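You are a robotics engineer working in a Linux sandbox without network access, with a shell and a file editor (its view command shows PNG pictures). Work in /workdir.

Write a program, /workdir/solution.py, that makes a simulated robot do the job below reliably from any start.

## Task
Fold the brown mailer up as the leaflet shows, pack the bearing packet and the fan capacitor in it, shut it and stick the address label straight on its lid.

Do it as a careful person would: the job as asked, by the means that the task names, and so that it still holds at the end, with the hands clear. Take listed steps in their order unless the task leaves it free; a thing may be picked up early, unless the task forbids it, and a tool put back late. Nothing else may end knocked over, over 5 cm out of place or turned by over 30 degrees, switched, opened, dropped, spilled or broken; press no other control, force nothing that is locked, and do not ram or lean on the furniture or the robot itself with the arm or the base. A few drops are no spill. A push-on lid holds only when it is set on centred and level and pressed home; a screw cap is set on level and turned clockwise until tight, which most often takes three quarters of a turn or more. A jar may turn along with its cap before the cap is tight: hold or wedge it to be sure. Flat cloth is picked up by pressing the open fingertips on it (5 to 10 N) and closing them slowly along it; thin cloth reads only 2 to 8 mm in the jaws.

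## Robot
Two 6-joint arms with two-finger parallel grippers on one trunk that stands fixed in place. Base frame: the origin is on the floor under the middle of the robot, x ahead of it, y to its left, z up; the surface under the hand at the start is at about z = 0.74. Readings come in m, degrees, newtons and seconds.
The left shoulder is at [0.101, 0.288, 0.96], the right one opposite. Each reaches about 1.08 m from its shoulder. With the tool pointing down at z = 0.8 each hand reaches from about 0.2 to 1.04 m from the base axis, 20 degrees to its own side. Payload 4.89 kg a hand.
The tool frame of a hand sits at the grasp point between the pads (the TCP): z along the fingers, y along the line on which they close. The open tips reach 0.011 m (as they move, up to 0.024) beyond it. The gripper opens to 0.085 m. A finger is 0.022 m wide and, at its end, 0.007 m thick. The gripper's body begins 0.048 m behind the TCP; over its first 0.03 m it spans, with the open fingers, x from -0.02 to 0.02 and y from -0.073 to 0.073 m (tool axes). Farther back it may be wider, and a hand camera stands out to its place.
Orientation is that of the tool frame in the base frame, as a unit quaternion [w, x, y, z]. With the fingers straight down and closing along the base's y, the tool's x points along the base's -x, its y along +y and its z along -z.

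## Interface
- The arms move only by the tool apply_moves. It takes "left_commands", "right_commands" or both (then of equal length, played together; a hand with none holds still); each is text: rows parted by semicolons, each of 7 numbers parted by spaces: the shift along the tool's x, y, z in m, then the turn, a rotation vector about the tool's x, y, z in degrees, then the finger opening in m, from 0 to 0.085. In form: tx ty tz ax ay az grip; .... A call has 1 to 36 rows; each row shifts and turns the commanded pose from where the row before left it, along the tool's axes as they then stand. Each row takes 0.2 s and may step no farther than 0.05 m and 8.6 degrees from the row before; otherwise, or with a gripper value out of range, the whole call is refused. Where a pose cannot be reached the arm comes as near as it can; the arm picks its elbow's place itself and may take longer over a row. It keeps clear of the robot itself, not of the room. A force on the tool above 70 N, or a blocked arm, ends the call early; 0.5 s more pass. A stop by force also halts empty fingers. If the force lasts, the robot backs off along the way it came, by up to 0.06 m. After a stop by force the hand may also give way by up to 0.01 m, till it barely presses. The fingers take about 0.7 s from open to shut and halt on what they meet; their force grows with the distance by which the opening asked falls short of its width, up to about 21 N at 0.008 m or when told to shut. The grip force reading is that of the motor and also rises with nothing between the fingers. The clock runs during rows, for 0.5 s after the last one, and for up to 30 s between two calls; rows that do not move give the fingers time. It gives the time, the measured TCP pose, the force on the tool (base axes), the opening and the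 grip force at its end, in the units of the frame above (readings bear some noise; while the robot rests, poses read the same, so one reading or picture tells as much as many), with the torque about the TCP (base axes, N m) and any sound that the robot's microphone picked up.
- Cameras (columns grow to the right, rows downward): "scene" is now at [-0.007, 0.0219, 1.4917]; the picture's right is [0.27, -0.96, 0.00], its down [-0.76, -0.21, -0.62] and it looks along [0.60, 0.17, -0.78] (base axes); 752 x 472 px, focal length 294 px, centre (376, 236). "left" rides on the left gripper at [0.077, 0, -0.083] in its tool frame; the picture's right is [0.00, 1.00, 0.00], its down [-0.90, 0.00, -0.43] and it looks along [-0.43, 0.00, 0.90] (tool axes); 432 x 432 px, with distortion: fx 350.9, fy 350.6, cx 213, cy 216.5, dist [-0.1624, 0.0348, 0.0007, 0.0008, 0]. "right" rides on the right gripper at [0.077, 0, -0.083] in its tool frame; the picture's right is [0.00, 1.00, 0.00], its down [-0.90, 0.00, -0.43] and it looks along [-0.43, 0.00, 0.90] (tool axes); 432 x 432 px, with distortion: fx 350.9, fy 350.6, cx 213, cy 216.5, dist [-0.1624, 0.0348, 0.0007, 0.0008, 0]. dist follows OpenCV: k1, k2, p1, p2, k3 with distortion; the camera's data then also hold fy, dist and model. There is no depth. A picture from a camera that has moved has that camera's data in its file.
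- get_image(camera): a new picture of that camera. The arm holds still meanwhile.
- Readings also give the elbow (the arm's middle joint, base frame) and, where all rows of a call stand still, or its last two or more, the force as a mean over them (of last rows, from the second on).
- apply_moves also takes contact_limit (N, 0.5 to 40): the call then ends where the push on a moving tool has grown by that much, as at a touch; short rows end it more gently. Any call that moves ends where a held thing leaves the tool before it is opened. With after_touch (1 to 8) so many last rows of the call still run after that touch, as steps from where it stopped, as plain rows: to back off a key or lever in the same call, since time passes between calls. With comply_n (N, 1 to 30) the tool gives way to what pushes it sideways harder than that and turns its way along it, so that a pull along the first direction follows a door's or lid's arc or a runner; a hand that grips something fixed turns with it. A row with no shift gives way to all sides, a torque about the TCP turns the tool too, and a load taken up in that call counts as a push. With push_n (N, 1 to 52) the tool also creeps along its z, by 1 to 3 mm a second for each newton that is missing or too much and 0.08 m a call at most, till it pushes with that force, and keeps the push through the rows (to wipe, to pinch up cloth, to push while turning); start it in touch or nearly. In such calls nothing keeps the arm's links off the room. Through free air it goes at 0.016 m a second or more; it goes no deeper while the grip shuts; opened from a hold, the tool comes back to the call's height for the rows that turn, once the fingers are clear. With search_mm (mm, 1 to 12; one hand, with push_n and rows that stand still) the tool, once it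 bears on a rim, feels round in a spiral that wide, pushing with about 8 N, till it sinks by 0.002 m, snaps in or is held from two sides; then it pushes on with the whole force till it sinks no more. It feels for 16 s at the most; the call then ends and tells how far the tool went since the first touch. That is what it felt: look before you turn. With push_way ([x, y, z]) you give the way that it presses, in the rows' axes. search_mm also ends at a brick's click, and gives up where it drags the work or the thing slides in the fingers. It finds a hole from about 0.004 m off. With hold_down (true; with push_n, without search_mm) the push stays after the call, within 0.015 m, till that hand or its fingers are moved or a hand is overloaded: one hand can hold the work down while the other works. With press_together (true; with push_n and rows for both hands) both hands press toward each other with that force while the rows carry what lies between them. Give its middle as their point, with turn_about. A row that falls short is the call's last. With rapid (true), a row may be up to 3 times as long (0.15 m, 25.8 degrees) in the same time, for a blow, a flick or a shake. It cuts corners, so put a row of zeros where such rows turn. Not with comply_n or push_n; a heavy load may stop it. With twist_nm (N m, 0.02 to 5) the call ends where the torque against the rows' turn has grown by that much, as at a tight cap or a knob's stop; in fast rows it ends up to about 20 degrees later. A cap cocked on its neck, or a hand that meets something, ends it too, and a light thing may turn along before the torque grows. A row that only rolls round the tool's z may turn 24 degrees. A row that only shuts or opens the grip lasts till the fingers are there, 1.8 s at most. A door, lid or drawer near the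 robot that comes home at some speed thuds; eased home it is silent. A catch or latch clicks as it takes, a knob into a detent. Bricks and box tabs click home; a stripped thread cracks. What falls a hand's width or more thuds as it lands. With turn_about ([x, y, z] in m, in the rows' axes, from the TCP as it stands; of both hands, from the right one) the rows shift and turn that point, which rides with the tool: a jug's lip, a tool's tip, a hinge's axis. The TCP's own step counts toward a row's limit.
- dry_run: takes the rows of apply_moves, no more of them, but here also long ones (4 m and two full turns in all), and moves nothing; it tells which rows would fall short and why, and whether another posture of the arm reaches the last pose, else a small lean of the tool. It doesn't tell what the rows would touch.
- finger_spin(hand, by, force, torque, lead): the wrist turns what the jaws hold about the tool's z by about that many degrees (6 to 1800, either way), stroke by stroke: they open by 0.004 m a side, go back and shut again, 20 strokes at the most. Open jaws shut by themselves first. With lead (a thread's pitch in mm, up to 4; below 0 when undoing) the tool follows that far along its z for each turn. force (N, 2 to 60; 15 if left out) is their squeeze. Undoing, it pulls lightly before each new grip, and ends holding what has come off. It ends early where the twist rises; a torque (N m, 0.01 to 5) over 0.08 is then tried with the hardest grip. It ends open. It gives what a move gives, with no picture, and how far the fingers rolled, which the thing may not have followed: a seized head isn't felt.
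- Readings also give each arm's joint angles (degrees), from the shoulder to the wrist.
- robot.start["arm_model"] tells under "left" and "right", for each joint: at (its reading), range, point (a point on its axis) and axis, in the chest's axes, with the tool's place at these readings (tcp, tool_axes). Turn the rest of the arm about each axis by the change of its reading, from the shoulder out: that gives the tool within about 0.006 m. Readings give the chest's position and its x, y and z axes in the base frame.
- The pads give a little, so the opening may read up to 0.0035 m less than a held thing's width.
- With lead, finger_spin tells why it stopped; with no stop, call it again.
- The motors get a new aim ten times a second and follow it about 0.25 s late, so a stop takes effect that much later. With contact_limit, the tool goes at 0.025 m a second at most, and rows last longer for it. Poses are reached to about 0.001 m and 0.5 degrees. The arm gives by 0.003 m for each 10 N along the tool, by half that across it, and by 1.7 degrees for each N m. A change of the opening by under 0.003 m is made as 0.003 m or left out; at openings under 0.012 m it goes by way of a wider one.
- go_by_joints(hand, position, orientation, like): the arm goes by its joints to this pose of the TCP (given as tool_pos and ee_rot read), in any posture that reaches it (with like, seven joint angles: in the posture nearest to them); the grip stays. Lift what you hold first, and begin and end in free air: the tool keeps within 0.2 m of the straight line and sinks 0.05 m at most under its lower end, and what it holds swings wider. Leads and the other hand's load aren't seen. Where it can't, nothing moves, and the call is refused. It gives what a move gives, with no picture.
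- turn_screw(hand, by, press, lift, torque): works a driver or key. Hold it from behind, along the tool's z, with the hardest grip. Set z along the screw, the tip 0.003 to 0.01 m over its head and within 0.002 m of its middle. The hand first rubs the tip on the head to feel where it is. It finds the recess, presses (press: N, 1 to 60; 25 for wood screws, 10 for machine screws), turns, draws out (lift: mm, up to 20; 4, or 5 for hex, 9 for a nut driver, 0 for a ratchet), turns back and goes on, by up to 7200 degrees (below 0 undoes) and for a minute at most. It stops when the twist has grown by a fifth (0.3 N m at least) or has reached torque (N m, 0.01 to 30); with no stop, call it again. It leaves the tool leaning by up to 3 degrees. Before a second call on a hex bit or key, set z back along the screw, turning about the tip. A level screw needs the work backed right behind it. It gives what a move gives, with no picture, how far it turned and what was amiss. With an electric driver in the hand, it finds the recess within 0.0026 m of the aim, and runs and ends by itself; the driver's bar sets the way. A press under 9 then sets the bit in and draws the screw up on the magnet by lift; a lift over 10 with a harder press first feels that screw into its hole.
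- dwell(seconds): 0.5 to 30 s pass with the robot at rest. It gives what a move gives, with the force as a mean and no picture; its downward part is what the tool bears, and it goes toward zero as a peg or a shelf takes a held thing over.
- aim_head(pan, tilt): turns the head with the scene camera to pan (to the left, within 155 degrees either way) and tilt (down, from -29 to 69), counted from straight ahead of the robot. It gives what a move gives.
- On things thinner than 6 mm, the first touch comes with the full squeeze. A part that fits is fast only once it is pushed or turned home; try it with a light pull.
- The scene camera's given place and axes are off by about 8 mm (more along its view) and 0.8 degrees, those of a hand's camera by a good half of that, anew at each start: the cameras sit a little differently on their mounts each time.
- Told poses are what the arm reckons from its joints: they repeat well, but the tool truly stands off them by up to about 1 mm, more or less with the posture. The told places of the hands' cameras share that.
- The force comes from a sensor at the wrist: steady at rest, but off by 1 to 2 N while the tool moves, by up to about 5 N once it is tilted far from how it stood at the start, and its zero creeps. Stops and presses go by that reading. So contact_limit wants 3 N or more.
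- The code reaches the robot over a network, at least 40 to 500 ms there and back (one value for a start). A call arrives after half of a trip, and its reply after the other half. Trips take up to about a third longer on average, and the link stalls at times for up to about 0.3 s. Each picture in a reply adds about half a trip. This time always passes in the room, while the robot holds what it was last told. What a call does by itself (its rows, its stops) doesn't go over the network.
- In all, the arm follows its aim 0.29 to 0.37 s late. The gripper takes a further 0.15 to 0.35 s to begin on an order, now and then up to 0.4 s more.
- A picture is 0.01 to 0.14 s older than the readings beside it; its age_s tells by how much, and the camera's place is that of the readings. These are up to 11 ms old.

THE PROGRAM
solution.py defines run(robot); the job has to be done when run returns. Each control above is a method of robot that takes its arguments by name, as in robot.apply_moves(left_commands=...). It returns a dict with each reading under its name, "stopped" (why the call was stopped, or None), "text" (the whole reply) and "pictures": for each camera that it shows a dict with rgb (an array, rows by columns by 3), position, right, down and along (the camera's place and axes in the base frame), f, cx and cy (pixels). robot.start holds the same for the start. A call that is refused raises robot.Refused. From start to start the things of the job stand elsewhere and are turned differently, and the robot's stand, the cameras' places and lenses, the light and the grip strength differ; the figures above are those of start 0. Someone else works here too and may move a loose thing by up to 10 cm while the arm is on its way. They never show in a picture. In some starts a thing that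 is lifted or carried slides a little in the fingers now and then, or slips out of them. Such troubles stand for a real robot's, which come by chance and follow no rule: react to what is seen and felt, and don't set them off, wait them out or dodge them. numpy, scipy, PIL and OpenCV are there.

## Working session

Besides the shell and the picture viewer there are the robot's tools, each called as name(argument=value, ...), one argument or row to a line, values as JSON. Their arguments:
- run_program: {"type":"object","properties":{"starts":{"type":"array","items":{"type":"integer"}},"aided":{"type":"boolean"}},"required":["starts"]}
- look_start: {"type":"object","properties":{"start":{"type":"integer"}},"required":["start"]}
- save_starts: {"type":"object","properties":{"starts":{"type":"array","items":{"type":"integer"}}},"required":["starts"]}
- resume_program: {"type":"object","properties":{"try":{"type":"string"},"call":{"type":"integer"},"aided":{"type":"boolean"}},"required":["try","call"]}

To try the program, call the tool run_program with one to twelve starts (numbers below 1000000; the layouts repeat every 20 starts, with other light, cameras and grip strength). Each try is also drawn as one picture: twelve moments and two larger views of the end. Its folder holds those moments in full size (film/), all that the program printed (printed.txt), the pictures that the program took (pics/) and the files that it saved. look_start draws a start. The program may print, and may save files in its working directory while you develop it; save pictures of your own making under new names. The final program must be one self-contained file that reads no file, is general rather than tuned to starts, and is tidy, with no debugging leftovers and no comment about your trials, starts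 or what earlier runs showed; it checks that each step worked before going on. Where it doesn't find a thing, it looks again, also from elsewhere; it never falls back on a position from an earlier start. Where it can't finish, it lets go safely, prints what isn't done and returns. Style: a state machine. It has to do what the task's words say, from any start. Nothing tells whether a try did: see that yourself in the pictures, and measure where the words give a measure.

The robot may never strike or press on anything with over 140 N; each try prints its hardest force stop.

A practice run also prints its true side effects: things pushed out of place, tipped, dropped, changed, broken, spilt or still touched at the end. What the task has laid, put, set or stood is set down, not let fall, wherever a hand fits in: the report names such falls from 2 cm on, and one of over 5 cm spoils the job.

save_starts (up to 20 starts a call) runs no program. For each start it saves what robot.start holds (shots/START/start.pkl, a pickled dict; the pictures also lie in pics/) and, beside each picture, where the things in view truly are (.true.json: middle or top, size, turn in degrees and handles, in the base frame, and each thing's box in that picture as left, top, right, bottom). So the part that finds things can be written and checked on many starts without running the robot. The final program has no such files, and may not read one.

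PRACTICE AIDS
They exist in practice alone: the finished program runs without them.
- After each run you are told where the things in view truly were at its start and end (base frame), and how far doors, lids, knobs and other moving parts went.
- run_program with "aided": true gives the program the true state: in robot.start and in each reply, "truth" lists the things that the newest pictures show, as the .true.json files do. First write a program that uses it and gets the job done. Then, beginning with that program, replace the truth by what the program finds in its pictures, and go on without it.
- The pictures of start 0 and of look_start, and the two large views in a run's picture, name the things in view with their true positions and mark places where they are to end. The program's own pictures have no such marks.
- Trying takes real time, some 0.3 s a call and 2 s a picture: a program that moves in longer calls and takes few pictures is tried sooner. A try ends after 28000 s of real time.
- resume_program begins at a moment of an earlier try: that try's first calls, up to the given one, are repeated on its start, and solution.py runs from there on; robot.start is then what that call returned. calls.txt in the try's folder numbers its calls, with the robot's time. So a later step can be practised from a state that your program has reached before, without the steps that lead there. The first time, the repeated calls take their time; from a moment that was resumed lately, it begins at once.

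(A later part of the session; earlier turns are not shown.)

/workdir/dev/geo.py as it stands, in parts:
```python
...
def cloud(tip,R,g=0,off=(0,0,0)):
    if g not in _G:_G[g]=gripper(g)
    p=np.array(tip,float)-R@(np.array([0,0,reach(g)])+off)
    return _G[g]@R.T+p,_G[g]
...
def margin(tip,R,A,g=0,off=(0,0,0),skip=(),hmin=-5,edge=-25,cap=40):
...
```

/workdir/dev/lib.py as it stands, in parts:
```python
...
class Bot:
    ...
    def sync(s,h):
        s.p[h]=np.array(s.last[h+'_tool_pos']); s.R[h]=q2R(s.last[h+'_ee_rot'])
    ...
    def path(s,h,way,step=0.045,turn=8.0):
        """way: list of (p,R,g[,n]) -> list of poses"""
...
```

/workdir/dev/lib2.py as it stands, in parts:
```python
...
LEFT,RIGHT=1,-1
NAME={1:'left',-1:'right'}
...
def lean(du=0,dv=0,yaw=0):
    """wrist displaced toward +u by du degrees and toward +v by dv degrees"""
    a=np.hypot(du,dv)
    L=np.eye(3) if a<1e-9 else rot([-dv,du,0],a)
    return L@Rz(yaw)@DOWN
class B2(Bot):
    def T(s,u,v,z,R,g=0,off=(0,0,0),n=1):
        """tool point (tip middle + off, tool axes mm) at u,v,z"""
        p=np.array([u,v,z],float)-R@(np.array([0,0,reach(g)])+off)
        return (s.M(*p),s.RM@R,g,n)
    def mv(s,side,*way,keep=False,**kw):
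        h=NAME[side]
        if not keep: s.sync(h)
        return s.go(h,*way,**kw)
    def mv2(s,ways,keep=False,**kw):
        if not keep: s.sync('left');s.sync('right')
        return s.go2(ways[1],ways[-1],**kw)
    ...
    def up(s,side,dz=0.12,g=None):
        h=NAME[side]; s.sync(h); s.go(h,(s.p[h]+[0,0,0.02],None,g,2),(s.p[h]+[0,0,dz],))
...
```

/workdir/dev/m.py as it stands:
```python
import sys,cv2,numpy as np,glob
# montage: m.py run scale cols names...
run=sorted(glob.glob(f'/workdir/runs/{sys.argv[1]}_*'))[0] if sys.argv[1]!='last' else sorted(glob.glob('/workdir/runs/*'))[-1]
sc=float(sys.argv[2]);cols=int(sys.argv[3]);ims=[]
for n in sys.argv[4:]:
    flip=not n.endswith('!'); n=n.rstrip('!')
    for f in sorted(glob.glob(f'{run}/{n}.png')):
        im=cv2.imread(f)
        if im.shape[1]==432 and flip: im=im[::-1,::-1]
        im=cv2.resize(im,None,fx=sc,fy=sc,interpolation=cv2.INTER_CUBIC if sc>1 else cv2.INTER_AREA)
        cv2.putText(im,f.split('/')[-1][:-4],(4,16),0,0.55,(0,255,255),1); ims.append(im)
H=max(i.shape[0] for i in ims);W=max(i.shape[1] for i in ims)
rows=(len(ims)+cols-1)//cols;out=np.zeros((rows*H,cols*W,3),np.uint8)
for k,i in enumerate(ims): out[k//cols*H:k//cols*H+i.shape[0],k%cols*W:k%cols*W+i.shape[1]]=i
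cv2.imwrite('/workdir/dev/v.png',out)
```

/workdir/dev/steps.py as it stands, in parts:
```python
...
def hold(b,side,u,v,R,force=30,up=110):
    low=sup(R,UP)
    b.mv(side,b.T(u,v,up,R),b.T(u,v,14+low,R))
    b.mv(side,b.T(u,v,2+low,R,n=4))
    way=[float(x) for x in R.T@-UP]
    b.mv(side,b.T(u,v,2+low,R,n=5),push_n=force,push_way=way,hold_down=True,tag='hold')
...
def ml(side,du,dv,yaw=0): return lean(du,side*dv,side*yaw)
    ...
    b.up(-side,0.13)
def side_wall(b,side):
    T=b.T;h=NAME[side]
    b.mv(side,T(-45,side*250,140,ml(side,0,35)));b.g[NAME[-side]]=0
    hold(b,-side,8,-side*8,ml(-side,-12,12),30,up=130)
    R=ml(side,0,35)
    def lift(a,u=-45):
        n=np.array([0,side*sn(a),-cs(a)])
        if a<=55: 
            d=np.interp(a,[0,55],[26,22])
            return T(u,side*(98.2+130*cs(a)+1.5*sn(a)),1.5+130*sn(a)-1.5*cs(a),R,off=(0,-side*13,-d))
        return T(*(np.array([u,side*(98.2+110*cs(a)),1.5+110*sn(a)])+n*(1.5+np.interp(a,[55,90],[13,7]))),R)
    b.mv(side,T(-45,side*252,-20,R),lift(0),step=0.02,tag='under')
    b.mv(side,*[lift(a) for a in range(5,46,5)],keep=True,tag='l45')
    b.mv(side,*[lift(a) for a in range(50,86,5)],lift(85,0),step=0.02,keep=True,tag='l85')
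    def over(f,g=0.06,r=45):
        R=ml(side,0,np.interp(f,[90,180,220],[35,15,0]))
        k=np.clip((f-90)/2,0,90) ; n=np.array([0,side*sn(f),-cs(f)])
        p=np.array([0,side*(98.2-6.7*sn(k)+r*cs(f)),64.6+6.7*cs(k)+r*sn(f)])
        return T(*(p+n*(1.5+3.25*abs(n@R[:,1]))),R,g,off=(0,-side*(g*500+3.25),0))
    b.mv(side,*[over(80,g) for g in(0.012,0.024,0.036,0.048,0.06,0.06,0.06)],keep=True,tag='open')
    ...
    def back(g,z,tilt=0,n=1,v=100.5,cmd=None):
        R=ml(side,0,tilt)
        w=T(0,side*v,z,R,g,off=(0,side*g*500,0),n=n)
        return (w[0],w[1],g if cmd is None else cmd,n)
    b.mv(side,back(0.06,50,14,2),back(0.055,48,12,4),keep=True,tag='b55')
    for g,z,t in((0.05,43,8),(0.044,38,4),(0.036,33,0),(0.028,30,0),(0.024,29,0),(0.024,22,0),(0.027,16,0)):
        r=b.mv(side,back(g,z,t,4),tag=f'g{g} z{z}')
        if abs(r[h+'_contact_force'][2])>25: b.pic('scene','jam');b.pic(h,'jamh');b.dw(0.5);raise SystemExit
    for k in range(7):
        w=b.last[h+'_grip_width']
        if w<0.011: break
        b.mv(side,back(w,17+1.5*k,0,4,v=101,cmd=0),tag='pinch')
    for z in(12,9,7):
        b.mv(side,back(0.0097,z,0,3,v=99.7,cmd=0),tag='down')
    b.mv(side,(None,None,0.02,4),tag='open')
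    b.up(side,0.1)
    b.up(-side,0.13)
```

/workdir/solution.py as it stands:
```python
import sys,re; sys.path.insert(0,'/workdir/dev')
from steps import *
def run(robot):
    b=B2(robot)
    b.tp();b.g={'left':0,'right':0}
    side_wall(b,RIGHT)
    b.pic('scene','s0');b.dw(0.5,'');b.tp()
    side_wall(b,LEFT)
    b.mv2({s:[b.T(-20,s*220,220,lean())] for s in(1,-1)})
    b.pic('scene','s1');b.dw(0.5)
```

```bash
cd /workdir; dev/l
```

```text
[218] hold l:3.0,12.9,27.5 F=-5.8,4.6,30.1 | F=85 B=83 eLF=82 eRF=83 eLB=84 eRB=83 wL=8 @[0.431,0.049,0.741]-91.0t0
[221] under r:-44.6,-239.4,-8.4 F=-3.2,-5.5,-1.3
[223] l45 r:-45.2,-203.0,86.4 F=-2.5,-0.2,-2.5 | Ro=36 Rt=9 Ri=8
[226] l85 r:-0.5,-131.6,130.4 F=-2.7,0.9,-0.7 | Ro=80 Rt=5 Ri=4 eRF=88 eRB=88 @[0.432,0.049,0.741]-91.0t0
[228] open r:-0.1,-149.0,111.9 F=-1.9,0.3,-0.8 w=60.5
[231] o135 r:0.0,-104.2,109.0 F=-0.8,-1.1,0.5 w=60.5 | Ro=90 Rt=27 Ri=14 eRF=90 eRB=90
[234] o180 r:0.3,-85.7,83.0 F=-0.8,0.9,1.8 w=60.9 | Rt=69
[236] b55 r:-0.2,-77.7,74.4 F=-1.0,1.6,2.1 w=56.1 | Rt=83
[238] g0.05 z43 r:1.0,-79.7,73.5 e=1.0,-1.0,6.1 F=-2.7,-4.7,17.5 w=51.3 | Rt=88 Ri=12
[239] g0.044 z38 r:2.6,-79.7,75.7 e=2.6,0.4,14.1 F=-4.3,-10.6,47.8 w=46.9 | Rt=90
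[241] dw l:3.7,12.6,26.8 F=-2.0,-0.0,28.3 r:2.7,-79.5,75.7 e=2.7,0.6,14.1 F=-4.4,-12.2,48.4 w=46.9
```

View /workdir/start0/pics/000_scene.png

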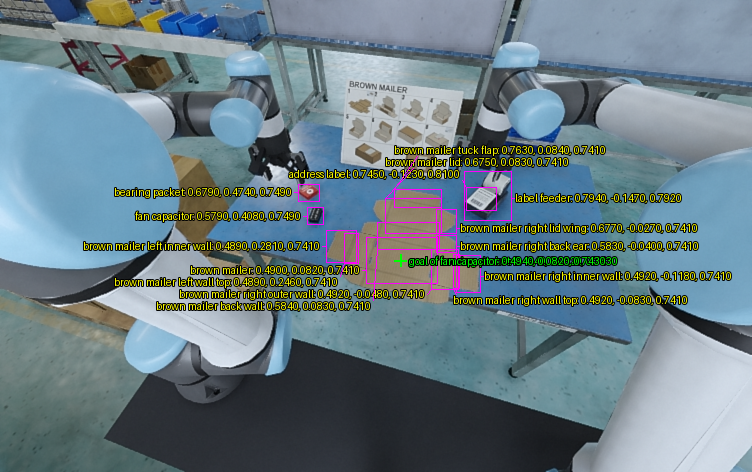

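```bash
cd /workdir; ls runs/025_start0 runs/025_start0/film; python3 - <<'E'
import cv2,numpy as np
a=cv2.imread('runs/025_start0/jam.png')[150:330,330:570]; a=cv2.resize(a,None,fx=2.4,fy=2.4,interpolation=cv2.INTER_CUBIC)
b=cv2.imread('runs/025_start0/jamh.png')[::-1,::-1]
cv2.imwrite('dev/v.png',np.hstack([a,b]))
E
grep -v '^$' runs/022*/log.txt | cut -c1-220 | tail -12
```

```text
runs/025_start0:
calls.txt
film
film.png
jam.pkl
jam.png
jamh.pkl
jamh.png
log.txt
pics
printed.txt
solution.py
texts.txt

runs/025_start0/film:
00_208s.png
01_208s.png
02_221s.png
03_221s.png
04_221s.png
05_234s.png
06_234s.png
07_239s.png
08_239s.png
09_239s.png
10_241s.png
11_241s.png
[247] g0.024 (lF=-7,1,30) r:0.5,-88.7,47.7 e=0.5,-0.2,1.6 F=-0.4,3.3,4.5 w=24.8 | F=86 B=86 lid=1 Ro=90 Rt=98 Ri=62 eLF=82 eRF=90 eLB=84 @[0.432, 0.049, 0.741] -91.0 t0
[249] g0.027 (lF=-8,2,30) r:0.5,-88.2,40.4 e=0.5,-1.2,0.5 F=-0.8,-1.4,5.5 w=28.6 | F=86 B=86 lid=1 Ro=89 Rt=98 Ri=62 eLF=82 eRF=90 eLB=84 @[0.432, 0.049, 0.741] -91.0 t0
[251] pinch (lF=-7,1,31) r:0.2,-88.0,40.8 e=0.2,-1.3,1.0 F=-0.6,-5.1,8.1 w=22.4 | F=86 B=86 lid=1 Ro=90 Rt=87 Ri=78 eLF=82 eRF=90 eLB=84 @[0.432, 0.049, 0.741] -91.0 t0
[252] pinch (lF=-7,1,30) r:0.5,-89.1,41.1 e=0.5,0.7,-0.1 F=-0.3,-3.4,7.3 w=20.4 | F=86 B=86 lid=1 Ro=90 Rt=80 Ri=87 eLF=82 eRF=90 eLB=84 @[0.432, 0.049, 0.741] -91.0 t0
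[254] pinch (lF=-7,1,30) r:0.6,-90.9,41.3 e=0.6,-0.1,-1.0 F=2.3,-3.7,4.4 w=16.0 | F=86 B=86 lid=1 Ro=90 Rt=72 Ri=100 eLF=82 eRF=90 eLB=84 @[0.432, 0.049, 0.741] -91.0 t0
[256] pinch (lF=-8,2,30) r:0.2,-94.0,41.5 e=0.2,-1.0,-1.9 F=5.1,-6.7,-0.6 w=9.2 | F=86 B=86 lid=1 Ro=90 Rt=70 Ri=110 eLF=82 eRF=90 eLB=84 @[0.432, 0.049, 0.741] -91.0 t0
[257] pinch (lF=-8,1,30) r:-0.1,-94.4,41.6 e=-0.1,2.0,-2.9 F=7.5,1.7,-8.7 w=9.2 | F=86 B=86 lid=1 Ro=90 Rt=69 Ri=111 eLF=82 eRF=90 eLB=84 @[0.432, 0.049, 0.741] -91.0 t0
[259] pinch (lF=-10,-0,31) r:-1.5,-94.7,42.7 e=-1.5,1.7,-2.8 F=4.2,8.7,-16.1 w=9.2 | F=86 B=86 lid=1 Ro=90 Rt=69 Ri=111 eLF=82 eRF=90 eLB=84 @[0.431, 0.049, 0.742] -92.0 t0
[260] pinch (lF=-8,-2,31) r:-0.7,-95.4,45.0 e=-0.7,1.0,-1.5 F=3.6,13.1,-17.8 w=9.5 | F=86 B=86 lid=1 Lo=1 Ro=90 Rt=68 Ri=112 eLF=82 eRF=90 eLB=84 @[0.432, 0.048, 0.743] -91.0 t1
[263] open (lF=-6,-2,30) r:-1.1,-96.2,41.9 e=-0.4,-0.8,-3.1 F=-0.1,0.4,-0.1 w=30.3 | F=86 B=86 lid=1 Lo=1 Ro=90 Rt=69 Ri=109 eLF=82 eRF=90 eLB=84 eRB=90 @[0.432, 0.048, 0.741] -91.0 t0
[272] top (lF=-3,-1,29) r:10.3,-97.3,90.7 e=0.3,1.9,-1.2 F=-6.6,-6.9,31.2 | F=86 B=85 Lo=1 Ro=90 Rt=69 Ri=110 eLF=82 eRF=90 eLB=84 eRB=90 @[0.433, 0.048, 0.741] -91.0 t0
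[275] dw l:2.7,18.5,27.4 e=0.6,-1.1,-0.1 F=-4.1,-1.7,29.7 r:10.4,-96.4,178.0 e=0.1,0.9,-12.7 F=-1.2,0.4,-1.5 | F=86 B=85 Lo=1 Rt=53 Ri=63 eLF=82 eRF=84 eLB=84 eRB=83 @[0.433, 0.048, 0.741] -91.0 t0
```

View /workdir/dev/v.png

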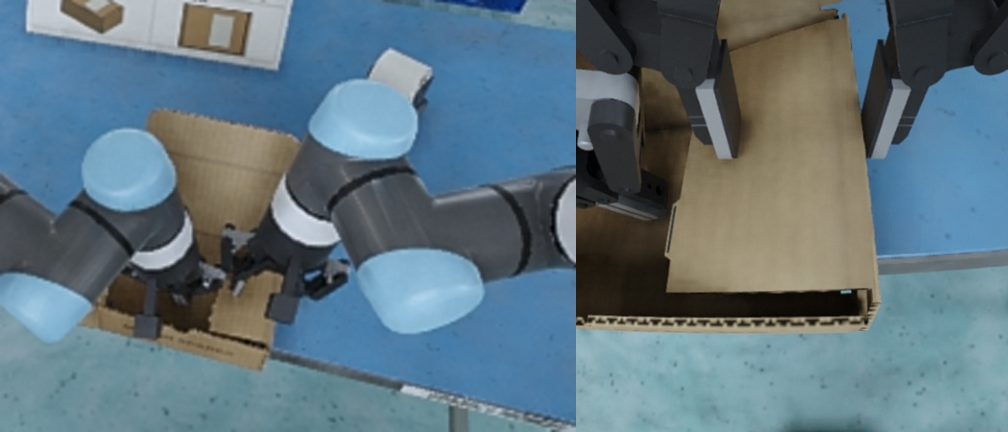

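```bash
cd /workdir; tail -22 runs/020*/log.txt | cut -c1-230; cat runs/020*/solution.py | tail -50; tail -30 runs/025*/texts.txt | cut -c1-400
```

```text
[210] dw l:28.4,209.8,132.2 e=0.9,-0.2,-0.7 F=-0.8,4.8,-3.5 r:-19.6,-199.0,225.1 e=0.4,1.0,0.9 F=-0.7,0.7,-0.6 | lid=1 eLF=82 eLB=84 eRB=83 wL=8 @[0.431, 0.049, 0.741] -91.0 t0
[219] hold l:2.2,19.4,27.7 e=-0.8,-0.6,-1.1 F=-8.1,1.0,30.4 | F=85 B=83 lid=1 eLF=82 eLB=84 eRB=83 wL=8 @[0.431, 0.049, 0.741] -91.0 t0
[222] under (lF=-8,1,30) r:-45.6,-239.2,-9.3 e=-0.6,-1.4,-0.4 F=-1.7,-4.5,-0.9 | F=85 B=83 lid=1 Rt=1 eLF=82 eLB=84 eRB=83 @[0.431, 0.049, 0.741] -91.0 t0
[224] l45 (lF=-8,1,30) r:-45.1,-202.8,85.7 e=-0.1,-0.1,-0.4 F=-2.8,-0.1,-1.7 | F=85 B=83 lid=1 Ro=36 Rt=9 Ri=8 eLF=82 eLB=84 eRB=83 @[0.432, 0.049, 0.741] -91.0 t0
[227] l85 (lF=-7,1,30) r:-0.4,-131.5,130.2 e=-0.4,-0.5,0.1 F=-3.3,-0.4,-0.5 | F=84 B=83 lid=1 Ro=79 Rt=5 Ri=4 eLF=82 eLB=84 eRB=88 @[0.432, 0.049, 0.741] -91.0 t0
[230] open (lF=-7,1,30) r:-0.2,-149.3,111.2 e=-0.2,-0.8,-0.2 F=-1.5,0.4,-0.2 w=60.5 | F=84 B=83 Ro=82 Rt=5 Ri=4 eLF=82 eRF=88 eLB=84 eRB=88 @[0.432, 0.049, 0.741] -91.0 t0
[233] o135 (lF=-7,2,30) r:-0.2,-104.2,107.7 e=-0.2,-0.4,0.1 F=-1.9,-1.6,0.4 w=60.5 | F=84 B=83 Ro=90 Rt=28 Ri=13 eLF=82 eRF=90 eLB=84 eRB=90 @[0.432, 0.049, 0.741] -91.0 t0
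[236] o180 (lF=-7,1,30) r:0.2,-85.9,81.7 e=0.2,-0.4,0.3 F=-0.6,1.9,2.4 w=61.2 | F=84 B=83 Ro=90 Rt=70 Ri=14 eLF=82 eRF=90 eLB=84 eRB=90 @[0.432, 0.049, 0.741] -91.0 t0
[238] back (lF=-7,1,30) r:-0.4,-78.0,73.3 e=-0.4,-0.2,-0.1 F=-0.5,2.1,2.2 w=56.4 | F=84 B=84 lid=1 Ro=90 Rt=83 Ri=14 eLF=82 eLB=84 eRB=90 @[0.432, 0.049, 0.741] -91.0 t0
[239] g0.05 (lF=-6,1,30) r:0.1,-78.8,67.6 e=0.1,-0.1,0.2 F=-0.2,0.3,2.5 w=50.3 | F=84 B=84 lid=1 Ro=90 Rt=90 Ri=20 eLF=82 eLB=84 eRB=90 @[0.432, 0.049, 0.741] -91.0 t0
[241] g0.044 (lF=-8,1,30) r:-0.1,-80.6,61.7 e=-0.1,-0.5,0.1 F=-0.5,-0.1,2.8 w=44.9 | F=85 B=85 lid=1 Ro=90 Rt=93 Ri=31 eLF=82 eLB=84 eRB=90 @[0.432, 0.049, 0.741] -91.0 t0
[242] g0.036 (lF=-8,1,31) r:-0.4,-82.7,58.0 e=-0.4,-0.2,0.9 F=0.1,0.9,3.1 w=36.0 STOP stopped in row 4 (right hand): the held thing left the tool; the commanded pose is now the measured one | F=85 B=85 lid=1 Ro=90 Rt=95 Ri=43 eLF=
[244] g0.028 (lF=-8,0,30) r:0.0,-86.2,55.2 e=0.0,0.3,0.3 F=-0.8,1.6,2.2 w=28.9 STOP stopped in row 4 (right hand): the held thing left the tool; the commanded pose is now the measured one | F=86 B=86 lid=1 Ro=90 Rt=98 Ri=52 eLF=82
[246] g0.02 (lF=-8,1,30) r:-0.3,-89.1,54.3 e=-0.3,1.4,2.0 F=1.5,2.0,-0.3 w=21.1 STOP stopped in row 4 (right hand): the held thing left the tool; the commanded pose is now the measured one | F=86 B=86 lid=1 Ro=90 Rt=98 Ri=62 eLF=8
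[248] g0.013 (lF=-6,0,30) r:-0.2,-90.3,54.5 e=-0.2,3.7,4.0 F=-4.9,10.5,7.7 w=20.1 | F=86 B=86 lid=1 Ro=89 Rt=96 Ri=66 eLF=82 eLB=84 eRB=89 @[0.432, 0.049, 0.741] -91.0 t0
[250] pinch (lF=-6,-1,29) r:-0.1,-90.4,54.5 e=-0.1,4.4,5.0 F=-3.9,13.6,11.1 w=20.1
s allow a turn about the tool's z of: [140.0, -200.0]
chest position: [-0.0007, 0.0003, 0.96]
chest axes: [[1.0, 0.0, 0.0008], [0.0, 1.0, -0.0002], [-0.0008, 0.0002, 1.0]]
head pan, tilt: [15.5, 51.6]
[253] open (lF=-7,0,30) r:-0.5,-90.4,55.0 e=-0.5,4.4,5.5 F=-1.3,0.6,0.7 w=40.5 | F=86 B=86 lid=1 Ro=88 Rt=91 Ri=55 eLF=82 eLB=84 eRB=89 @[0.432, 0.049, 0.741] -91.0 t0
[256] dw l:3.3,19.5,27.5 e=1.1,0.0,-0.2 F=-5.5,1.4,30.0 r:0.4,-92.7,150.0 e=0.9,-2.3,-5.0 F=-0.2,-0.0,-1.1 w=40.1 | F=86 B=86 lid=1 Ro=51 Rt=57 Ri=37 eLF=82 eLB=84 eRB=84 @[0.433, 0.049, 0.741] -91.0 t0
import sys,re; sys.path.insert(0,'/workdir/dev')
from steps import *
def run(robot):
    b=B2(robot)
    b.tp()
    b.up(LEFT,0.13)
    ears(b,RIGHT,88,88)
    b.tp()
    ears(b,LEFT,88,88)
    b.mv(RIGHT,b.T(-20,-200,200,lean()))
    b.pic('scene','s1')
    b.dw(1)
    b.tp()
    side_wall(b,RIGHT)
right_joint angles: [29.0, 21.4, 0.0, 120.2, 145.7, 83.9, 29.8]
right_elbow: [0.192, -0.339, 1.3558]
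right joints allow a turn about the tool's z of: [140.0, -200.0]
chest position: [-0.001, -0.0004, 0.96]
chest axes: [[1.0, 0.0, 0.0012], [0.0, 1.0, 0.0004], [-0.0012, -0.0004, 1.0]]
head pan, tilt: [15.5, 51.6]
# dw 
 clock: 240.8
left_tool_pos: [0.4349, 0.0615, 0.7668]
left_ee_rot: [0.102, 0.004, 0.99, -0.099]
left_contact_force: [-2.0, 0.0, 28.3]
left_mean force: [-2.14, -0.21, 28.21]
left_still pressing with: 30
left_torque: [0.29, 0.47, 0.17]
left_grip_width: 0.0
left_gripper_force: 11.1
left_joint angles: [26.2, 27.2, 0.0, 131.9, 174.7, 84.9, 26.4]
left_elbow: [0.231, 0.3282, 1.338]
right_tool_pos: [0.4323, -0.0305, 0.8157]
right_ee_rot: [0.005, 0.004, 0.998, 0.064]
right_contact_force: [-4.6, -12.1, 48.4]
right_mean force: [-4.49, -11.86, 48.47]
right_torque: [2.64, -0.17, 0.08]
right_grip_width: 0.0469
right_gripper_force: 5.7
right_joint angles: [29.0, 21.4, 0.0, 120.2, 145.7, 83.8, 29.7]
right_elbow: [0.192, -0.339, 1.3558]
chest position: [-0.001, -0.0005, 0.96]
chest axes: [[1.0, 0.0, 0.0012], [0.0, 1.0, 0.0005], [-0.0012, -0.0005, 1.0]]
head pan, tilt: [15.5, 51.6]
```

```bash
cd /workdir; grep -E '^#|torque|contact_force' runs/025*/texts.txt | tail -25 | paste - - - - - | cut -c1-220
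```

```text
# o180 	left_contact_force: [-4.7, 3.6, 30.6]	left_torque: [-0.24, 0.11, -0.03]	right_contact_force: [-0.8, 0.9, 1.8]	right_torque: [0.09, -0.21, -0.11]
# b55 	left_contact_force: [-4.5, 3.5, 30.2]	left_torque: [-0.23, 0.11, -0.04]	right_contact_force: [-1.0, 1.6, 2.1]	right_torque: [0.04, -0.14, -0.06]
# g0.05 z43 	left_contact_force: [-3.4, 3.2, 29.2]	left_torque: [-0.1, 0.3, 0.05]	right_contact_force: [-2.8, -4.7, 17.5]	right_torque: [0.94, -0.08, 0.09]
# g0.044 z38 	left_contact_force: [-2.1, -0.7, 28.3]	left_torque: [0.29, 0.47, 0.16]	right_contact_force: [-4.5, -10.5, 47.8]	right_torque: [2.62, -0.1, 0.07]
# dw 	left_contact_force: [-2.0, 0.0, 28.3]	left_torque: [0.29, 0.47, 0.17]	right_contact_force: [-4.6, -12.1, 48.4]	right_torque: [2.64, -0.17, 0.08]
```

```bash
cd /workdir
cat >> dev/geo.py <<'E'
from scipy.spatial import cKDTree
def hh(a,b):
    """a,b: (tip,R,g,off)"""
    A,GA=cloud(*a);B,GB=cloud(*b);d,j=cKDTree(B).query(A);i=d.argmin()
    return round(d[i],1),f'hand(h{-GA[i,2]:.0f}/h{-GB[j[i],2]:.0f})'
E
cd dev; python3 - <<'E'
from geo import *
from steps import ml
side=-1
W=[((0,side*100.5,z),ml(side,0,t),g,(0,side*g*500,0)) for g,z,t in((0.06,50,14),(0.05,43,8),(0.044,38,4),(0.036,33,0),(0.024,22,0),(0.027,16,0),(0.01,9,0))]
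A=dict(F=85,B=85,eLF=90,eLB=90,eRF=90,eRB=90,Lo=90,Lt=90,Li=90,Ro=90,Rt=90,Ri=5)
for v in(8,15): print(v,[hh(((8,v,3),ml(1,-12,12),0,(0,0,0)),w) for w in W])
out=[]
for u in(-5,5,12):
 for v in(15,25,35,45):
  for du in(-8,-12,-18):
   for dv in(5,12,20):
    for y in(0,30,-30,-60,60,-90,90):
        R=ml(1,du,dv,y);H=((u,v,4),R,0,(0,0,0))
        m=margin(*H[:2],A,skip=('base',),hmin=0,edge=1000)
        if m[0]<8: continue
        m2=min(hh(H,w) for w in W[1::2])
        out.append((round(min(m[0]+12,m2[0]),1),u,v,du,dv,y,round(m[0]),m[1],m2))
out.sort(reverse=True);print(*out[:25],sep='\n')
E
```

```text
8 [(np.float64(3.4), 'hand(h64/h13)'), (np.float64(1.3), 'hand(h72/h32)'), (np.float64(1.3), 'hand(h57/h27)'), (np.float64(0.9), 'hand(h81/h58)'), (np.float64(1.3), 'hand(h75/h63)'), (np.float64(2.5), 'hand(h78/h70)'), (np.float64(2.2), 'hand(h64/h69)')]
15 [(np.float64(9.2), 'hand(h64/h22)'), (np.float64(2.2), 'hand(h64/h29)'), (np.float64(2.4), 'hand(h64/h39)'), (np.float64(2.3), 'hand(h67/h48)'), (np.float64(3.3), 'hand(h64/h59)'), (np.float64(2.2), 'hand(h67/h63)'), (np.float64(5.3), 'hand(h64/h66)')]
(np.float64(20.9), 5, 45, -8, 12, -90, 9, 'F(h54)', (np.float64(31.1), 'hand(h82/h72)'))
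(np.float64(20.9), 5, 35, -8, 12, -90, 9, 'F(h54)', (np.float64(21.5), 'hand(h90/h72)'))
(np.float64(19.2), 5, 15, -8, 20, -60, 10, 'Li(h64)', (np.float64(19.2), 'hand(h82/h72)'))
(np.float64(17.4), 5, 45, -8, 5, -90, 11, 'F(h50)', (np.float64(17.4), 'hand(h98/h72)'))
(np.float64(17.3), 12, 45, -12, 5, -90, 9, 'F(h57)', (np.float64(17.3), 'hand(h98/h72)'))
(np.float64(14.8), 5, 25, -18, 5, -30, 11, 'Lt(h47)', (np.float64(14.8), 'hand(h90/h72)'))
(np.float64(13.9), -5, 25, -12, 5, -30, 11, 'Lt(h47)', (np.float64(13.9), 'hand(h90/h72)'))
(np.float64(13.6), 5, 25, -8, 12, -60, 13, 'lid(h64)', (np.float64(13.6), 'hand(h90/h72)'))
(np.float64(13.3), 12, 25, -12, 12, -60, 11, 'F(h54)', (np.float64(13.3), 'hand(h90/h72)'))
(np.float64(11.7), 12, 25, -18, 5, -30, 11, 'Lt(h47)', (np.float64(11.7), 'hand(h83/h70)'))
(np.float64(11.5), 5, 25, -8, 12, -90, 9, 'F(h54)', (np.float64(11.5), 'hand(h90/h72)'))
(np.float64(9.9), 5, 35, -8, 5, -60, 12, 'F(h50)', (np.float64(9.9), 'hand(h98/h72)'))
(np.float64(9.4), -5, 25, -8, 5, -30, 11, 'Lt(h47)', (np.float64(9.4), 'hand(h97/h72)'))
(np.float64(9.3), 12, 35, -12, 5, -60, 11, 'F(h54)', (np.float64(9.3), 'hand(h98/h72)'))
(np.float64(7.7), 5, 25, -12, 5, -30, 11, 'Lt(h47)', (np.float64(7.7), 'hand(h81/h70)'))
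(np.float64(7.6), 5, 35, -8, 5, -90, 11, 'F(h50)', (np.float64(7.6), 'hand(h98/h72)'))
(np.float64(7.4), 12, 35, -12, 5, -90, 9, 'F(h57)', (np.float64(7.4), 'hand(h98/h72)'))
(np.float64(6.8), 5, 15, -18, 5, -30, 8, 'Ri(h37)', (np.float64(6.8), 'hand(h82/h65)'))
(np.float64(5.6), 5, 15, -8, 12, -60, 13, 'lid(h64)', (np.float64(5.6), 'hand(h90/h72)'))
(np.float64(5.2), 12, 35, -12, 5, 60, 10, 'F(h57)', (np.float64(5.2), 'hand(h81/h70)'))
(np.float64(5.0), 5, 35, -8, 5, 60, 11, 'F(h50)', (np.float64(5.0), 'hand(h81/h70)'))
(np.float64(4.9), -5, 15, -12, 5, -30, 9, 'Ri(h37)', (np.float64(4.9), 'hand(h90/h72)'))
(np.float64(4.6), 12, 15, -12, 12, -60, 11, 'F(h54)', (np.float64(4.6), 'hand(h90/h72)'))
(np.float64(4.5), -5, 15, -8, 5, -30, 10, 'Ri(h34)', (np.float64(4.5), 'hand(h90/h72)'))
(np.float64(4.2), 5, 15, -12, 5, -30, 9, 'Ri(h37)', (np.float64(4.2), 'hand(h90/h72)'))
```

```bash
cd /workdir/dev; python3 - <<'E'
from geo import *
from steps import ml
side=-1
W=[((0,side*100.5,z),ml(side,0,t),g,(0,side*g*500,0)) for g,z,t in((0.05,43,8),(0.036,33,0),(0.027,16,0))]
A=dict(F=87,B=87,eLF=90,eLB=90,eRF=90,eRB=90,Lo=90,Lt=90,Li=90,Ro=90,Rt=90,Ri=5)
out=[]
for u in(0,6,12):
 for v in(25,33,41):
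  for du in(-6,-10,-14):
   for dv in(12,17,22):
    for y in(-50,-65,-80):
        R=ml(1,du,dv,y);H=((u,v,4),R,0,(0,0,0))
        m=margin(*H[:2],A,skip=('base',),hmin=0,edge=1000)
        if m[0]<9: continue
        m2=min(hh(H,w) for w in W)
        out.append((float(round(min(m[0]+10,m2[0]),1)),u,v,du,dv,y,round(m[0]),m[1],float(m2[0])))
out.sort(reverse=True);print(*out[:8],sep='\n')
E
```

```text
(17.2, 12, 25, -14, 12, -50, 9, 'Lt(h47)', 17.2)
```

```bash
cd /workdir/dev; python3 - <<'E'
from geo import *
from steps import ml
side=-1
W=[((0,side*100.5,z),ml(side,0,t),g,(0,side*g*500,0)) for g,z,t in((0.05,43,8),(0.036,33,0),(0.027,16,0))]
A=dict(F=85,B=85,eLF=83,eLB=83,eRF=90,eRB=90,Ro=90,Rt=90,Ri=5)
out=[]
for u in(0,8):
 for v in(25,35,45):
  for du in(-8,-14):
   for dv in(8,14,20):
    for y in(0,-20,-40,-60):
        R=ml(1,du,dv,y);H=((u,v,4),R,0,(0,0,0))
        m=margin(*H[:2],A,skip=('base',),hmin=0,edge=1000)
        if m[0]<9: continue
        m2=min(hh(H,w) for w in W)
        out.append((float(round(min(m[0]+8,m2[0]),1)),u,v,du,dv,y,round(m[0]),m[1],float(m2[0])))
out.sort(reverse=True);print(*out[:8],sep='\n')
E
```

```text
(22.9, 0, 35, -8, 8, -40, 16, 'F(h47)', 22.9)
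(22.7, 0, 25, -8, 14, -40, 16, 'eLB(h50)', 22.7)
(22.5, 8, 25, -14, 14, -40, 15, 'F(h81)', 25.0)
(21.9, 8, 35, -14, 8, -40, 14, 'F(h54)', 23.3)
(19.0, 0, 45, -8, 8, -40, 11, 'eLB(h34)', 30.0)
(18.5, 8, 45, -14, 8, -40, 10, 'eLB(h34)', 32.2)
(18.1, 0, 35, -8, 14, -40, 10, 'eLB(h40)', 29.1)
(18.0, 8, 45, -8, 8, -60, 10, 'lid(h64)', 25.1)
```

```bash
cd /workdir; python3 - <<'E'
s=open('dev/steps.py').read()
s=s.replace("def side_wall(b,side):","def side_wall(b,side,first):")
s=s.replace("""    b.mv(side,T(-45,side*250,140,ml(side,0,35)));b.g[NAME[-side]]=0
    hold(b,-side,8,-side*8,ml(-side,-12,12),30,up=130)
    R=ml(side,0,35)
    def lift""","""    b.mv(side,T(-45,side*250,140,ml(side,0,35)));b.g[NAME[-side]]=0
    if first: hold(b,-side,2,-side*30,ml(-side,-10,12,-40),30,up=130)
    R=ml(side,0,35)
    def lift""")
s=s.replace("""    b.mv(side,(None,None,0.02,4),tag='open')
    b.up(side,0.1)
    b.up(-side,0.13)
""","""    b.mv(side,back(0.0097,9,0,3,v=99.7,cmd=0),tag='ease')
    if first: b.up(-side,0.13)
""")
open('dev/steps.py','w').write(s)
E
cat > solution.py <<'E'
import sys,re; sys.path.insert(0,'/workdir/dev')
from steps import *
def run(robot):
    b=B2(robot)
    b.tp();b.g={'left':0,'right':0}
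    side_wall(b,RIGHT,True)
    b.pic('scene','s0');b.dw(0.5,'dw')
    side_wall(b,LEFT,False)
    b.pic('scene','s1');b.dw(0.5)
    d=b.RM@[0.09,0,0]
    b.mv2({s:[(b.pos(NAME[s])+[0,0,0.003],None,0,2),(b.pos(NAME[s])+d+[0,0,0.003],None,0,8),(b.pos(NAME[s])+d,None,0,3)] for s in(1,-1)},tag='carry')
    b.mv2({s:[(None,None,0.025,4),(b.pos(NAME[s])+[0,0,0.12],)] for s in(1,-1)},tag='off')
    b.mv2({s:[b.T(50,s*220,220,lean())] for s in(1,-1)})
    b.pic('scene','s2');b.dw(0.5)
E
```

```text
(no output)
```

resume_program(
  try="020_start0",
  call=87,
  aided=true,
)

```text
start 0: the program ran to its end; ended at 311 s after 55 calls; force stops 2, the hardest at 78 N; side effects: none; picture: runs/026_start0/film.png
truly, at the start (base frame, m): brown mailer middle [0.49, 0.082, 0.741], turned -89.0 degrees; bearing packet middle [0.679, 0.474, 0.749], turned 154.0 degrees; brown mailer inside top [0.494, 0.082, 0.743], turned -89.0 degrees; fan capacitor middle [0.579, 0.408, 0.749], turned 7.0 degrees; address label middle [0.745, -0.123, 0.81], turned -117.0 degrees; brown mailer right lid wing middle [0.677, -0.027, 0.741], turned to 0.0 degrees (shut 90.0, open 0.0); brown mailer right back ear middle [0.583, -0.04, 0.741], turned to 0.0 degrees (shut 90.0, open 0.0); brown mailer left inner wall middle [0.489, 0.281, 0.741], turned to 0.0 degrees (shut 90.0, open 0.0); label feeder middle [0.794, -0.147, 0.792], turned -117.0 degrees; brown mailer right wall top middle [0.492, -0.083, 0.741], turned to 0.0 degrees (shut 90.0, open 0.0); brown mailer right outer wall middle [0.492, -0.048, 0.741], turned to 0.0 degrees (shut 90.0, open 0.0); brown mailer lid middle [0.675, 0.083, 0.741], turned to -0.0 degrees (shut 90.0, open 0.0); brown mailer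 right inner wall middle [0.492, -0.118, 0.741], turned to 0.0 degrees (shut 90.0, open 0.0); brown mailer left wall top middle [0.489, 0.246, 0.741], turned to 0.0 degrees (shut 90.0, open 0.0); brown mailer back wall middle [0.584, 0.083, 0.741], turned to -0.0 degrees (shut 90.0, open 0.0); brown mailer tuck flap middle [0.763, 0.084, 0.741], turned to -0.0 degrees (shut 90.0, open 0.0)
truly, at the end (base frame, m): brown mailer middle [0.521, 0.048, 0.741], turned -90.0 degrees; bearing packet middle [0.679, 0.474, 0.749], turned 154.0 degrees; brown mailer inside top [0.525, 0.048, 0.743], turned -90.0 degrees; fan capacitor middle [0.579, 0.408, 0.749], turned 7.0 degrees; address label middle [0.745, -0.123, 0.81], turned -117.0 degrees; brown mailer left lid wing middle [0.577, 0.158, 0.865], turned to 7.3 degrees (shut 90.0, open 0.0); brown mailer right lid wing middle [0.578, -0.063, 0.865], turned to 0.0 degrees (shut 90.0, open 0.0); brown mailer right wall top middle [0.52, -0.047, 0.805], turned to 83.5 degrees (shut 90.0, open 0.0); brown mailer tuck flap middle [0.577, 0.048, 0.952], turned to -0.0 degrees (shut 90.0, open 0.0); brown mailer left front ear middle [0.488, 0.147, 0.771], turned to 82.5 degrees (shut 90.0, open 0.0); brown mailer left inner wall middle [0.523, 0.247, 0.743], turned to -0.0 degrees (shut 90.0, open 0.0); brown mailer right outer wall middle [0.52, -0.05, 0.773], turned to 89.6 degrees (shut 90.0, open 0.0); brown mailer right front ear middle [0.487, -0.047, 0.771], turned to 89.6 degrees (shut 90.0, open 0.0); brown mailer left wall top middle [0.522, 0.213, 0.742], turned to -0.0 degrees (shut 90.0, open 0.0); brown mailer right inner wall middle [0.52, -0.043, 0.774], turned to 95.8 degrees (shut 90.0, open 0.0); brown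 mailer left back ear middle [0.555, 0.146, 0.771], turned to 83.7 degrees (shut 90.0, open 0.0)
truly, parts that move: brown mailer right lid wing turns from 90 (shut) to 0 (open) degrees: 0 at the start, 0 to 0 on the way, 0 at the end; brown mailer right back ear turns from 90 (shut) to 0 (open) degrees: 0 at the start, 0 to 90.1 on the way, 89.6 at the end; brown mailer left inner wall turns from 90 (shut) to 0 (open) degrees: 0 at the start, 0 to 0 on the way, -0 at the end; brown mailer right wall top turns from 90 (shut) to 0 (open) degrees: 0 at the start, 0 to 98 on the way, 83.5 at the end; brown mailer right outer wall turns from 90 (shut) to 0 (open) degrees: 0 at the start, 0 to 90.4 on the way, 89.6 at the end; brown mailer lid turns from 90 (shut) to 0 (open) degrees: -0 at the start, -0 to 1 on the way, 0.6 at the end; brown mailer right inner wall turns from 90 (shut) to 0 (open) degrees: 0 at the start, 0 to 110.5 on the way, 95.8 at the end; brown mailer left wall top turns from 90 (shut) to 0 (open) degrees: 0 at the start, 0 to 0 on the way, -0 at the end
```

```bash
cd /workdir; dev/l; python3 dev/m.py last 1 1 s2
```

```text
[219] hold l:-2.4,34.5,28.0 F=-7.6,-0.4,31.4 | F=85 B=83 eLF=82 eRF=83 eLB=84 eRB=83 wL=8 @[0.431,0.049,0.741]-91.0t0
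[222] under r:-44.8,-239.1,-8.3 F=-3.5,-5.4,-0.6
[225] l45 r:-45.3,-202.9,86.5 F=-1.9,-1.1,-1.9 | Ro=36 Rt=9 Ri=8 @[0.432,0.049,0.741]-91.0t0
[228] l85 r:0.1,-131.1,130.8 F=-2.8,-0.3,-1.5 | Ro=80 Rt=5 Ri=4 eRF=88 eRB=88
[230] open r:-0.0,-148.6,111.8 F=-2.2,-0.1,-1.1 w=60.5 | Ro=82
[233] o135 r:-0.2,-104.3,109.0 F=-0.9,-2.0,0.6 w=60.5 | Ro=90 Rt=26 Ri=14 eRF=90 eRB=90
[236] o180 r:-0.1,-85.7,83.1 F=-0.4,1.4,1.8 w=61.2 | Rt=68
[238] b55 r:0.3,-77.9,74.0 F=-0.0,1.5,1.2 w=56.1 | Rt=81
[239] g0.05 z43 r:-0.1,-79.1,68.0 F=-0.2,1.6,2.3 w=50.7 | Rt=90 Ri=20
[241] g0.044 z38 r:0.0,-80.5,61.4 F=-0.7,1.2,2.8 w=44.9 | B=85 Rt=92 Ri=32
[242] g0.036 z33 r:-0.5,-81.6,56.4 F=0.3,1.1,3.5 w=36.4 STOP left | Rt=95 Ri=43
[244] g0.028 z30 r:-0.6,-86.1,54.7 F=0.1,2.5,1.5 w=28.9 STOP left | Rt=97 Ri=52
[245] g0.024 z29 r:-0.3,-88.0,53.8 F=0.8,2.3,0.9 w=24.5 STOP left | Ri=58
[247] g0.024 z22 r:-0.2,-88.1,46.8 F=0.2,1.1,2.4 w=24.5 | Ri=62
[249] g0.027 z16 r:0.3,-86.8,39.7 F=-0.5,2.4,2.0 w=27.5
[251] pinch r:0.2,-88.2,40.1 F=1.3,-4.1,0.0 w=23.1 | Rt=91 Ri=73
[252] pinch r:0.1,-90.8,42.0 F=2.7,-6.3,-2.5 w=16.7 | Rt=73 Ri=98
[254] pinch r:-0.1,-94.2,42.4 e=-0.1,-1.6,-2.0 F=2.7,-6.9,-6.4 w=9.2 | Rt=70 Ri=110
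[255] down r:-0.2,-94.3,42.4 e=-0.2,0.5,5.9 F=-0.7,-9.7,9.4 w=9.2 | @[0.432,0.05,0.741]-91.0t0
[256] down r:-0.2,-94.2,40.9 e=-0.2,0.6,7.4 F=-5.4,-9.3,26.4 w=9.2 heard=click, click | Rt=80 Ri=100
[258] down r:1.1,-94.2,32.1 F=-2.5,-9.4,28.7 w=9.2 | F=88 B=88 Rt=84 Ri=97
[259] ease r:1.2,-94.1,32.0 F=2.8,-6.8,22.6 w=9.2
[262] dw l:-1.7,33.5,146.0 e=-0.5,-1.4,-12.3 F=0.1,1.5,-1.3 r:1.1,-93.9,32.0 F=1.2,-6.9,23.9 w=9.2 | @[0.433,0.05,0.742]-91.0t0
[267] under l:-45.2,265.9,22.1 e=-0.2,28.0,31.0 F=-2.2,2.5,1.2 STOP stopped in row 10 (left hand): the force on the tool passed its limit at 70 N (the reading | @[0.432,0.051,0.742]-91.0t0
[268] l45 l:-45.3,257.2,21.8 e=-0.3,54.5,-64.3 F=-3.0,-3.1,5.7 STOP stopped in row 3 (left hand): the force on the tool passed its limit at 78 N (the readings | @[0.432,0.05,0.742]-91.0t0
[272] l85 l:1.1,136.3,129.1 e=1.1,5.3,-1.0 F=-0.6,3.3,-2.8 | @[0.433,0.05,0.742]-91.0t0
[274] open l:1.2,153.5,110.7 e=1.2,5.0,-0.7 F=-0.4,3.1,-2.1 w=60.9 | @[0.432,0.051,0.742]-91.0t0
[277] o135 l:1.0,109.3,106.7 e=1.0,5.5,-0.9 F=-0.0,2.5,-1.9 w=60.9
[280] o180 l:0.7,90.7,80.0 e=0.7,5.2,-1.4 F=-0.3,1.4,-0.8 w=60.9
[282] b55 l:0.6,83.7,72.0 e=0.6,5.9,-1.4 F=-0.0,1.3,-0.5 w=55.8 | @[0.432,0.051,0.741]-91.0t0
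[283] g0.05 z43 l:0.2,78.7,67.3 F=0.1,1.6,-0.1 w=49.6 | eLF=87 eLB=87 @[0.432,0.05,0.741]-91.0t0
[285] g0.044 z38 l:-0.3,80.0,61.3 F=-0.0,0.6,0.8 w=43.5 | @[0.432,0.051,0.742]-91.0t0
[286] g0.036 z33 l:-0.1,82.4,56.0 F=-0.1,0.1,0.8 w=35.7 | @[0.432,0.05,0.742]-91.0t0
[288] g0.028 z30 l:-0.3,86.1,54.7 F=-0.1,-0.1,0.8 w=27.9
[290] g0.024 z29 l:0.3,88.1,52.8 F=-0.2,0.1,0.1 w=24.1
[291] g0.024 z22 l:0.4,89.5,45.7 F=0.1,-0.1,0.7 w=24.1
[293] g0.027 z16 l:0.2,86.6,40.4 F=-0.4,0.6,0.8 w=26.9
[294] pinch l:-0.9,87.3,40.4 F=-0.6,1.9,0.4 w=4.4 | eLF=99 eLB=99
[296] down l:0.1,94.5,40.1 e=0.1,-0.3,3.6 F=-3.0,0.5,7.7 w=3.1 | eLF=92 eLB=92 @[0.432,0.05,0.741]-91.0t0
[297] down l:0.2,94.7,36.4 e=0.2,-0.1,2.9 F=-4.7,1.2,18.9 w=3.1 | F=91
[298] down l:0.7,95.0,34.2 e=0.7,0.2,2.7 F=-5.8,1.7,24.2 w=3.1 | @[0.432,0.05,0.742]-91.0t0
[300] ease l:0.7,94.9,34.0 F=-3.1,0.9,24.1 w=3.1 | @[0.432,0.05,0.741]-91.0t0
[301] dw l:0.7,94.9,34.0 F=-2.8,1.3,23.8 w=3.1 r:0.8,-93.6,31.8 F=0.6,0.2,-0.2 w=9.2
[305] carry l:87.9,94.2,33.0 e=-2.9,-0.7,-1.0 F=-10.5,1.0,21.9 w=3.1 r:90.4,-94.2,32.8 F=-3.2,-2.4,-1.3 w=9.5 | @[0.52,0.048,0.742]-90.0t0
[308] off l:88.3,95.0,144.3 e=0.4,0.7,-8.7 F=-0.4,-0.2,-0.1 w=24.8 r:91.2,-93.7,151.7 F=-1.2,0.1,-0.3 w=25.5 | eLF=82 eLB=84 @[0.521,0.048,0.741]-90.0t0
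[311] dw l:50.3,219.7,243.8 F=-0.3,-0.3,0.0 r:49.9,-220.4,244.3 F=-0.5,0.3,0.2
```

View /workdir/dev/v.png

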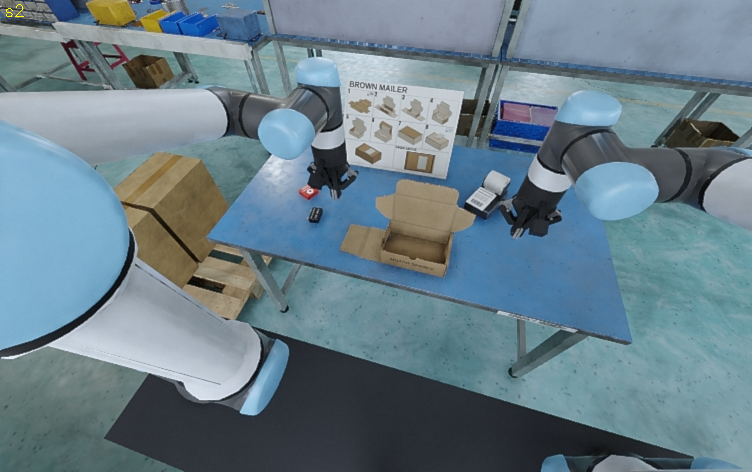

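```bash
cd /workdir; grep -n -E '^(10[5-9]|11[0-9])' runs/026*/calls.txt | cut -c1-120; python3 - <<'E'
s=open('dev/steps.py').read()
s=s.replace("T(-45,side*250,140","T(-52,side*250,140").replace("def lift(a,u=-45)","def lift(a,u=-52)").replace("T(-45,side*252,-20,R)","T(-52,side*252,-20,R)")
s=s.replace("""    for z in(12,9,7):
        b.mv(side,back(0.0097,z,0,3,v=99.7,cmd=0),tag='down')
    b.mv(side,back(0.0097,9,0,3,v=99.7,cmd=0),tag='ease')""","""    b.sync(h);p=b.p[h].copy();p[2]=0
    for z in(36,33,30,27,24,21):
        r=b.mv(side,(p+[0,0,0.74+z/1000],None,0,3),keep=True,tag='down')
        if r[h+'_contact_force'][2]>35: break
    b.mv(side,(b.pos(h)-[0,0,0.001],None,0,3),keep=True,tag='ease')""")
open('dev/steps.py','w').write(s)
E
```

```text
105:105 248.6 s apply_moves
106:106 250.6 s apply_moves
107:107 252.2 s apply_moves
108:108 253.7 s apply_moves
109:109 255.1 s apply_moves
110:110 256.5 s apply_moves
111:111 257.9 s apply_moves
112:112 259.2 s apply_moves
113:113 261.0 s apply_moves
114:114 261.2 s get_image
115:115 262.4 s dwell
116:116 264.6 s apply_moves
117:117 267.1 s apply_moves
118:118 268.2 s apply_moves
119:119 272.0 s apply_moves
```

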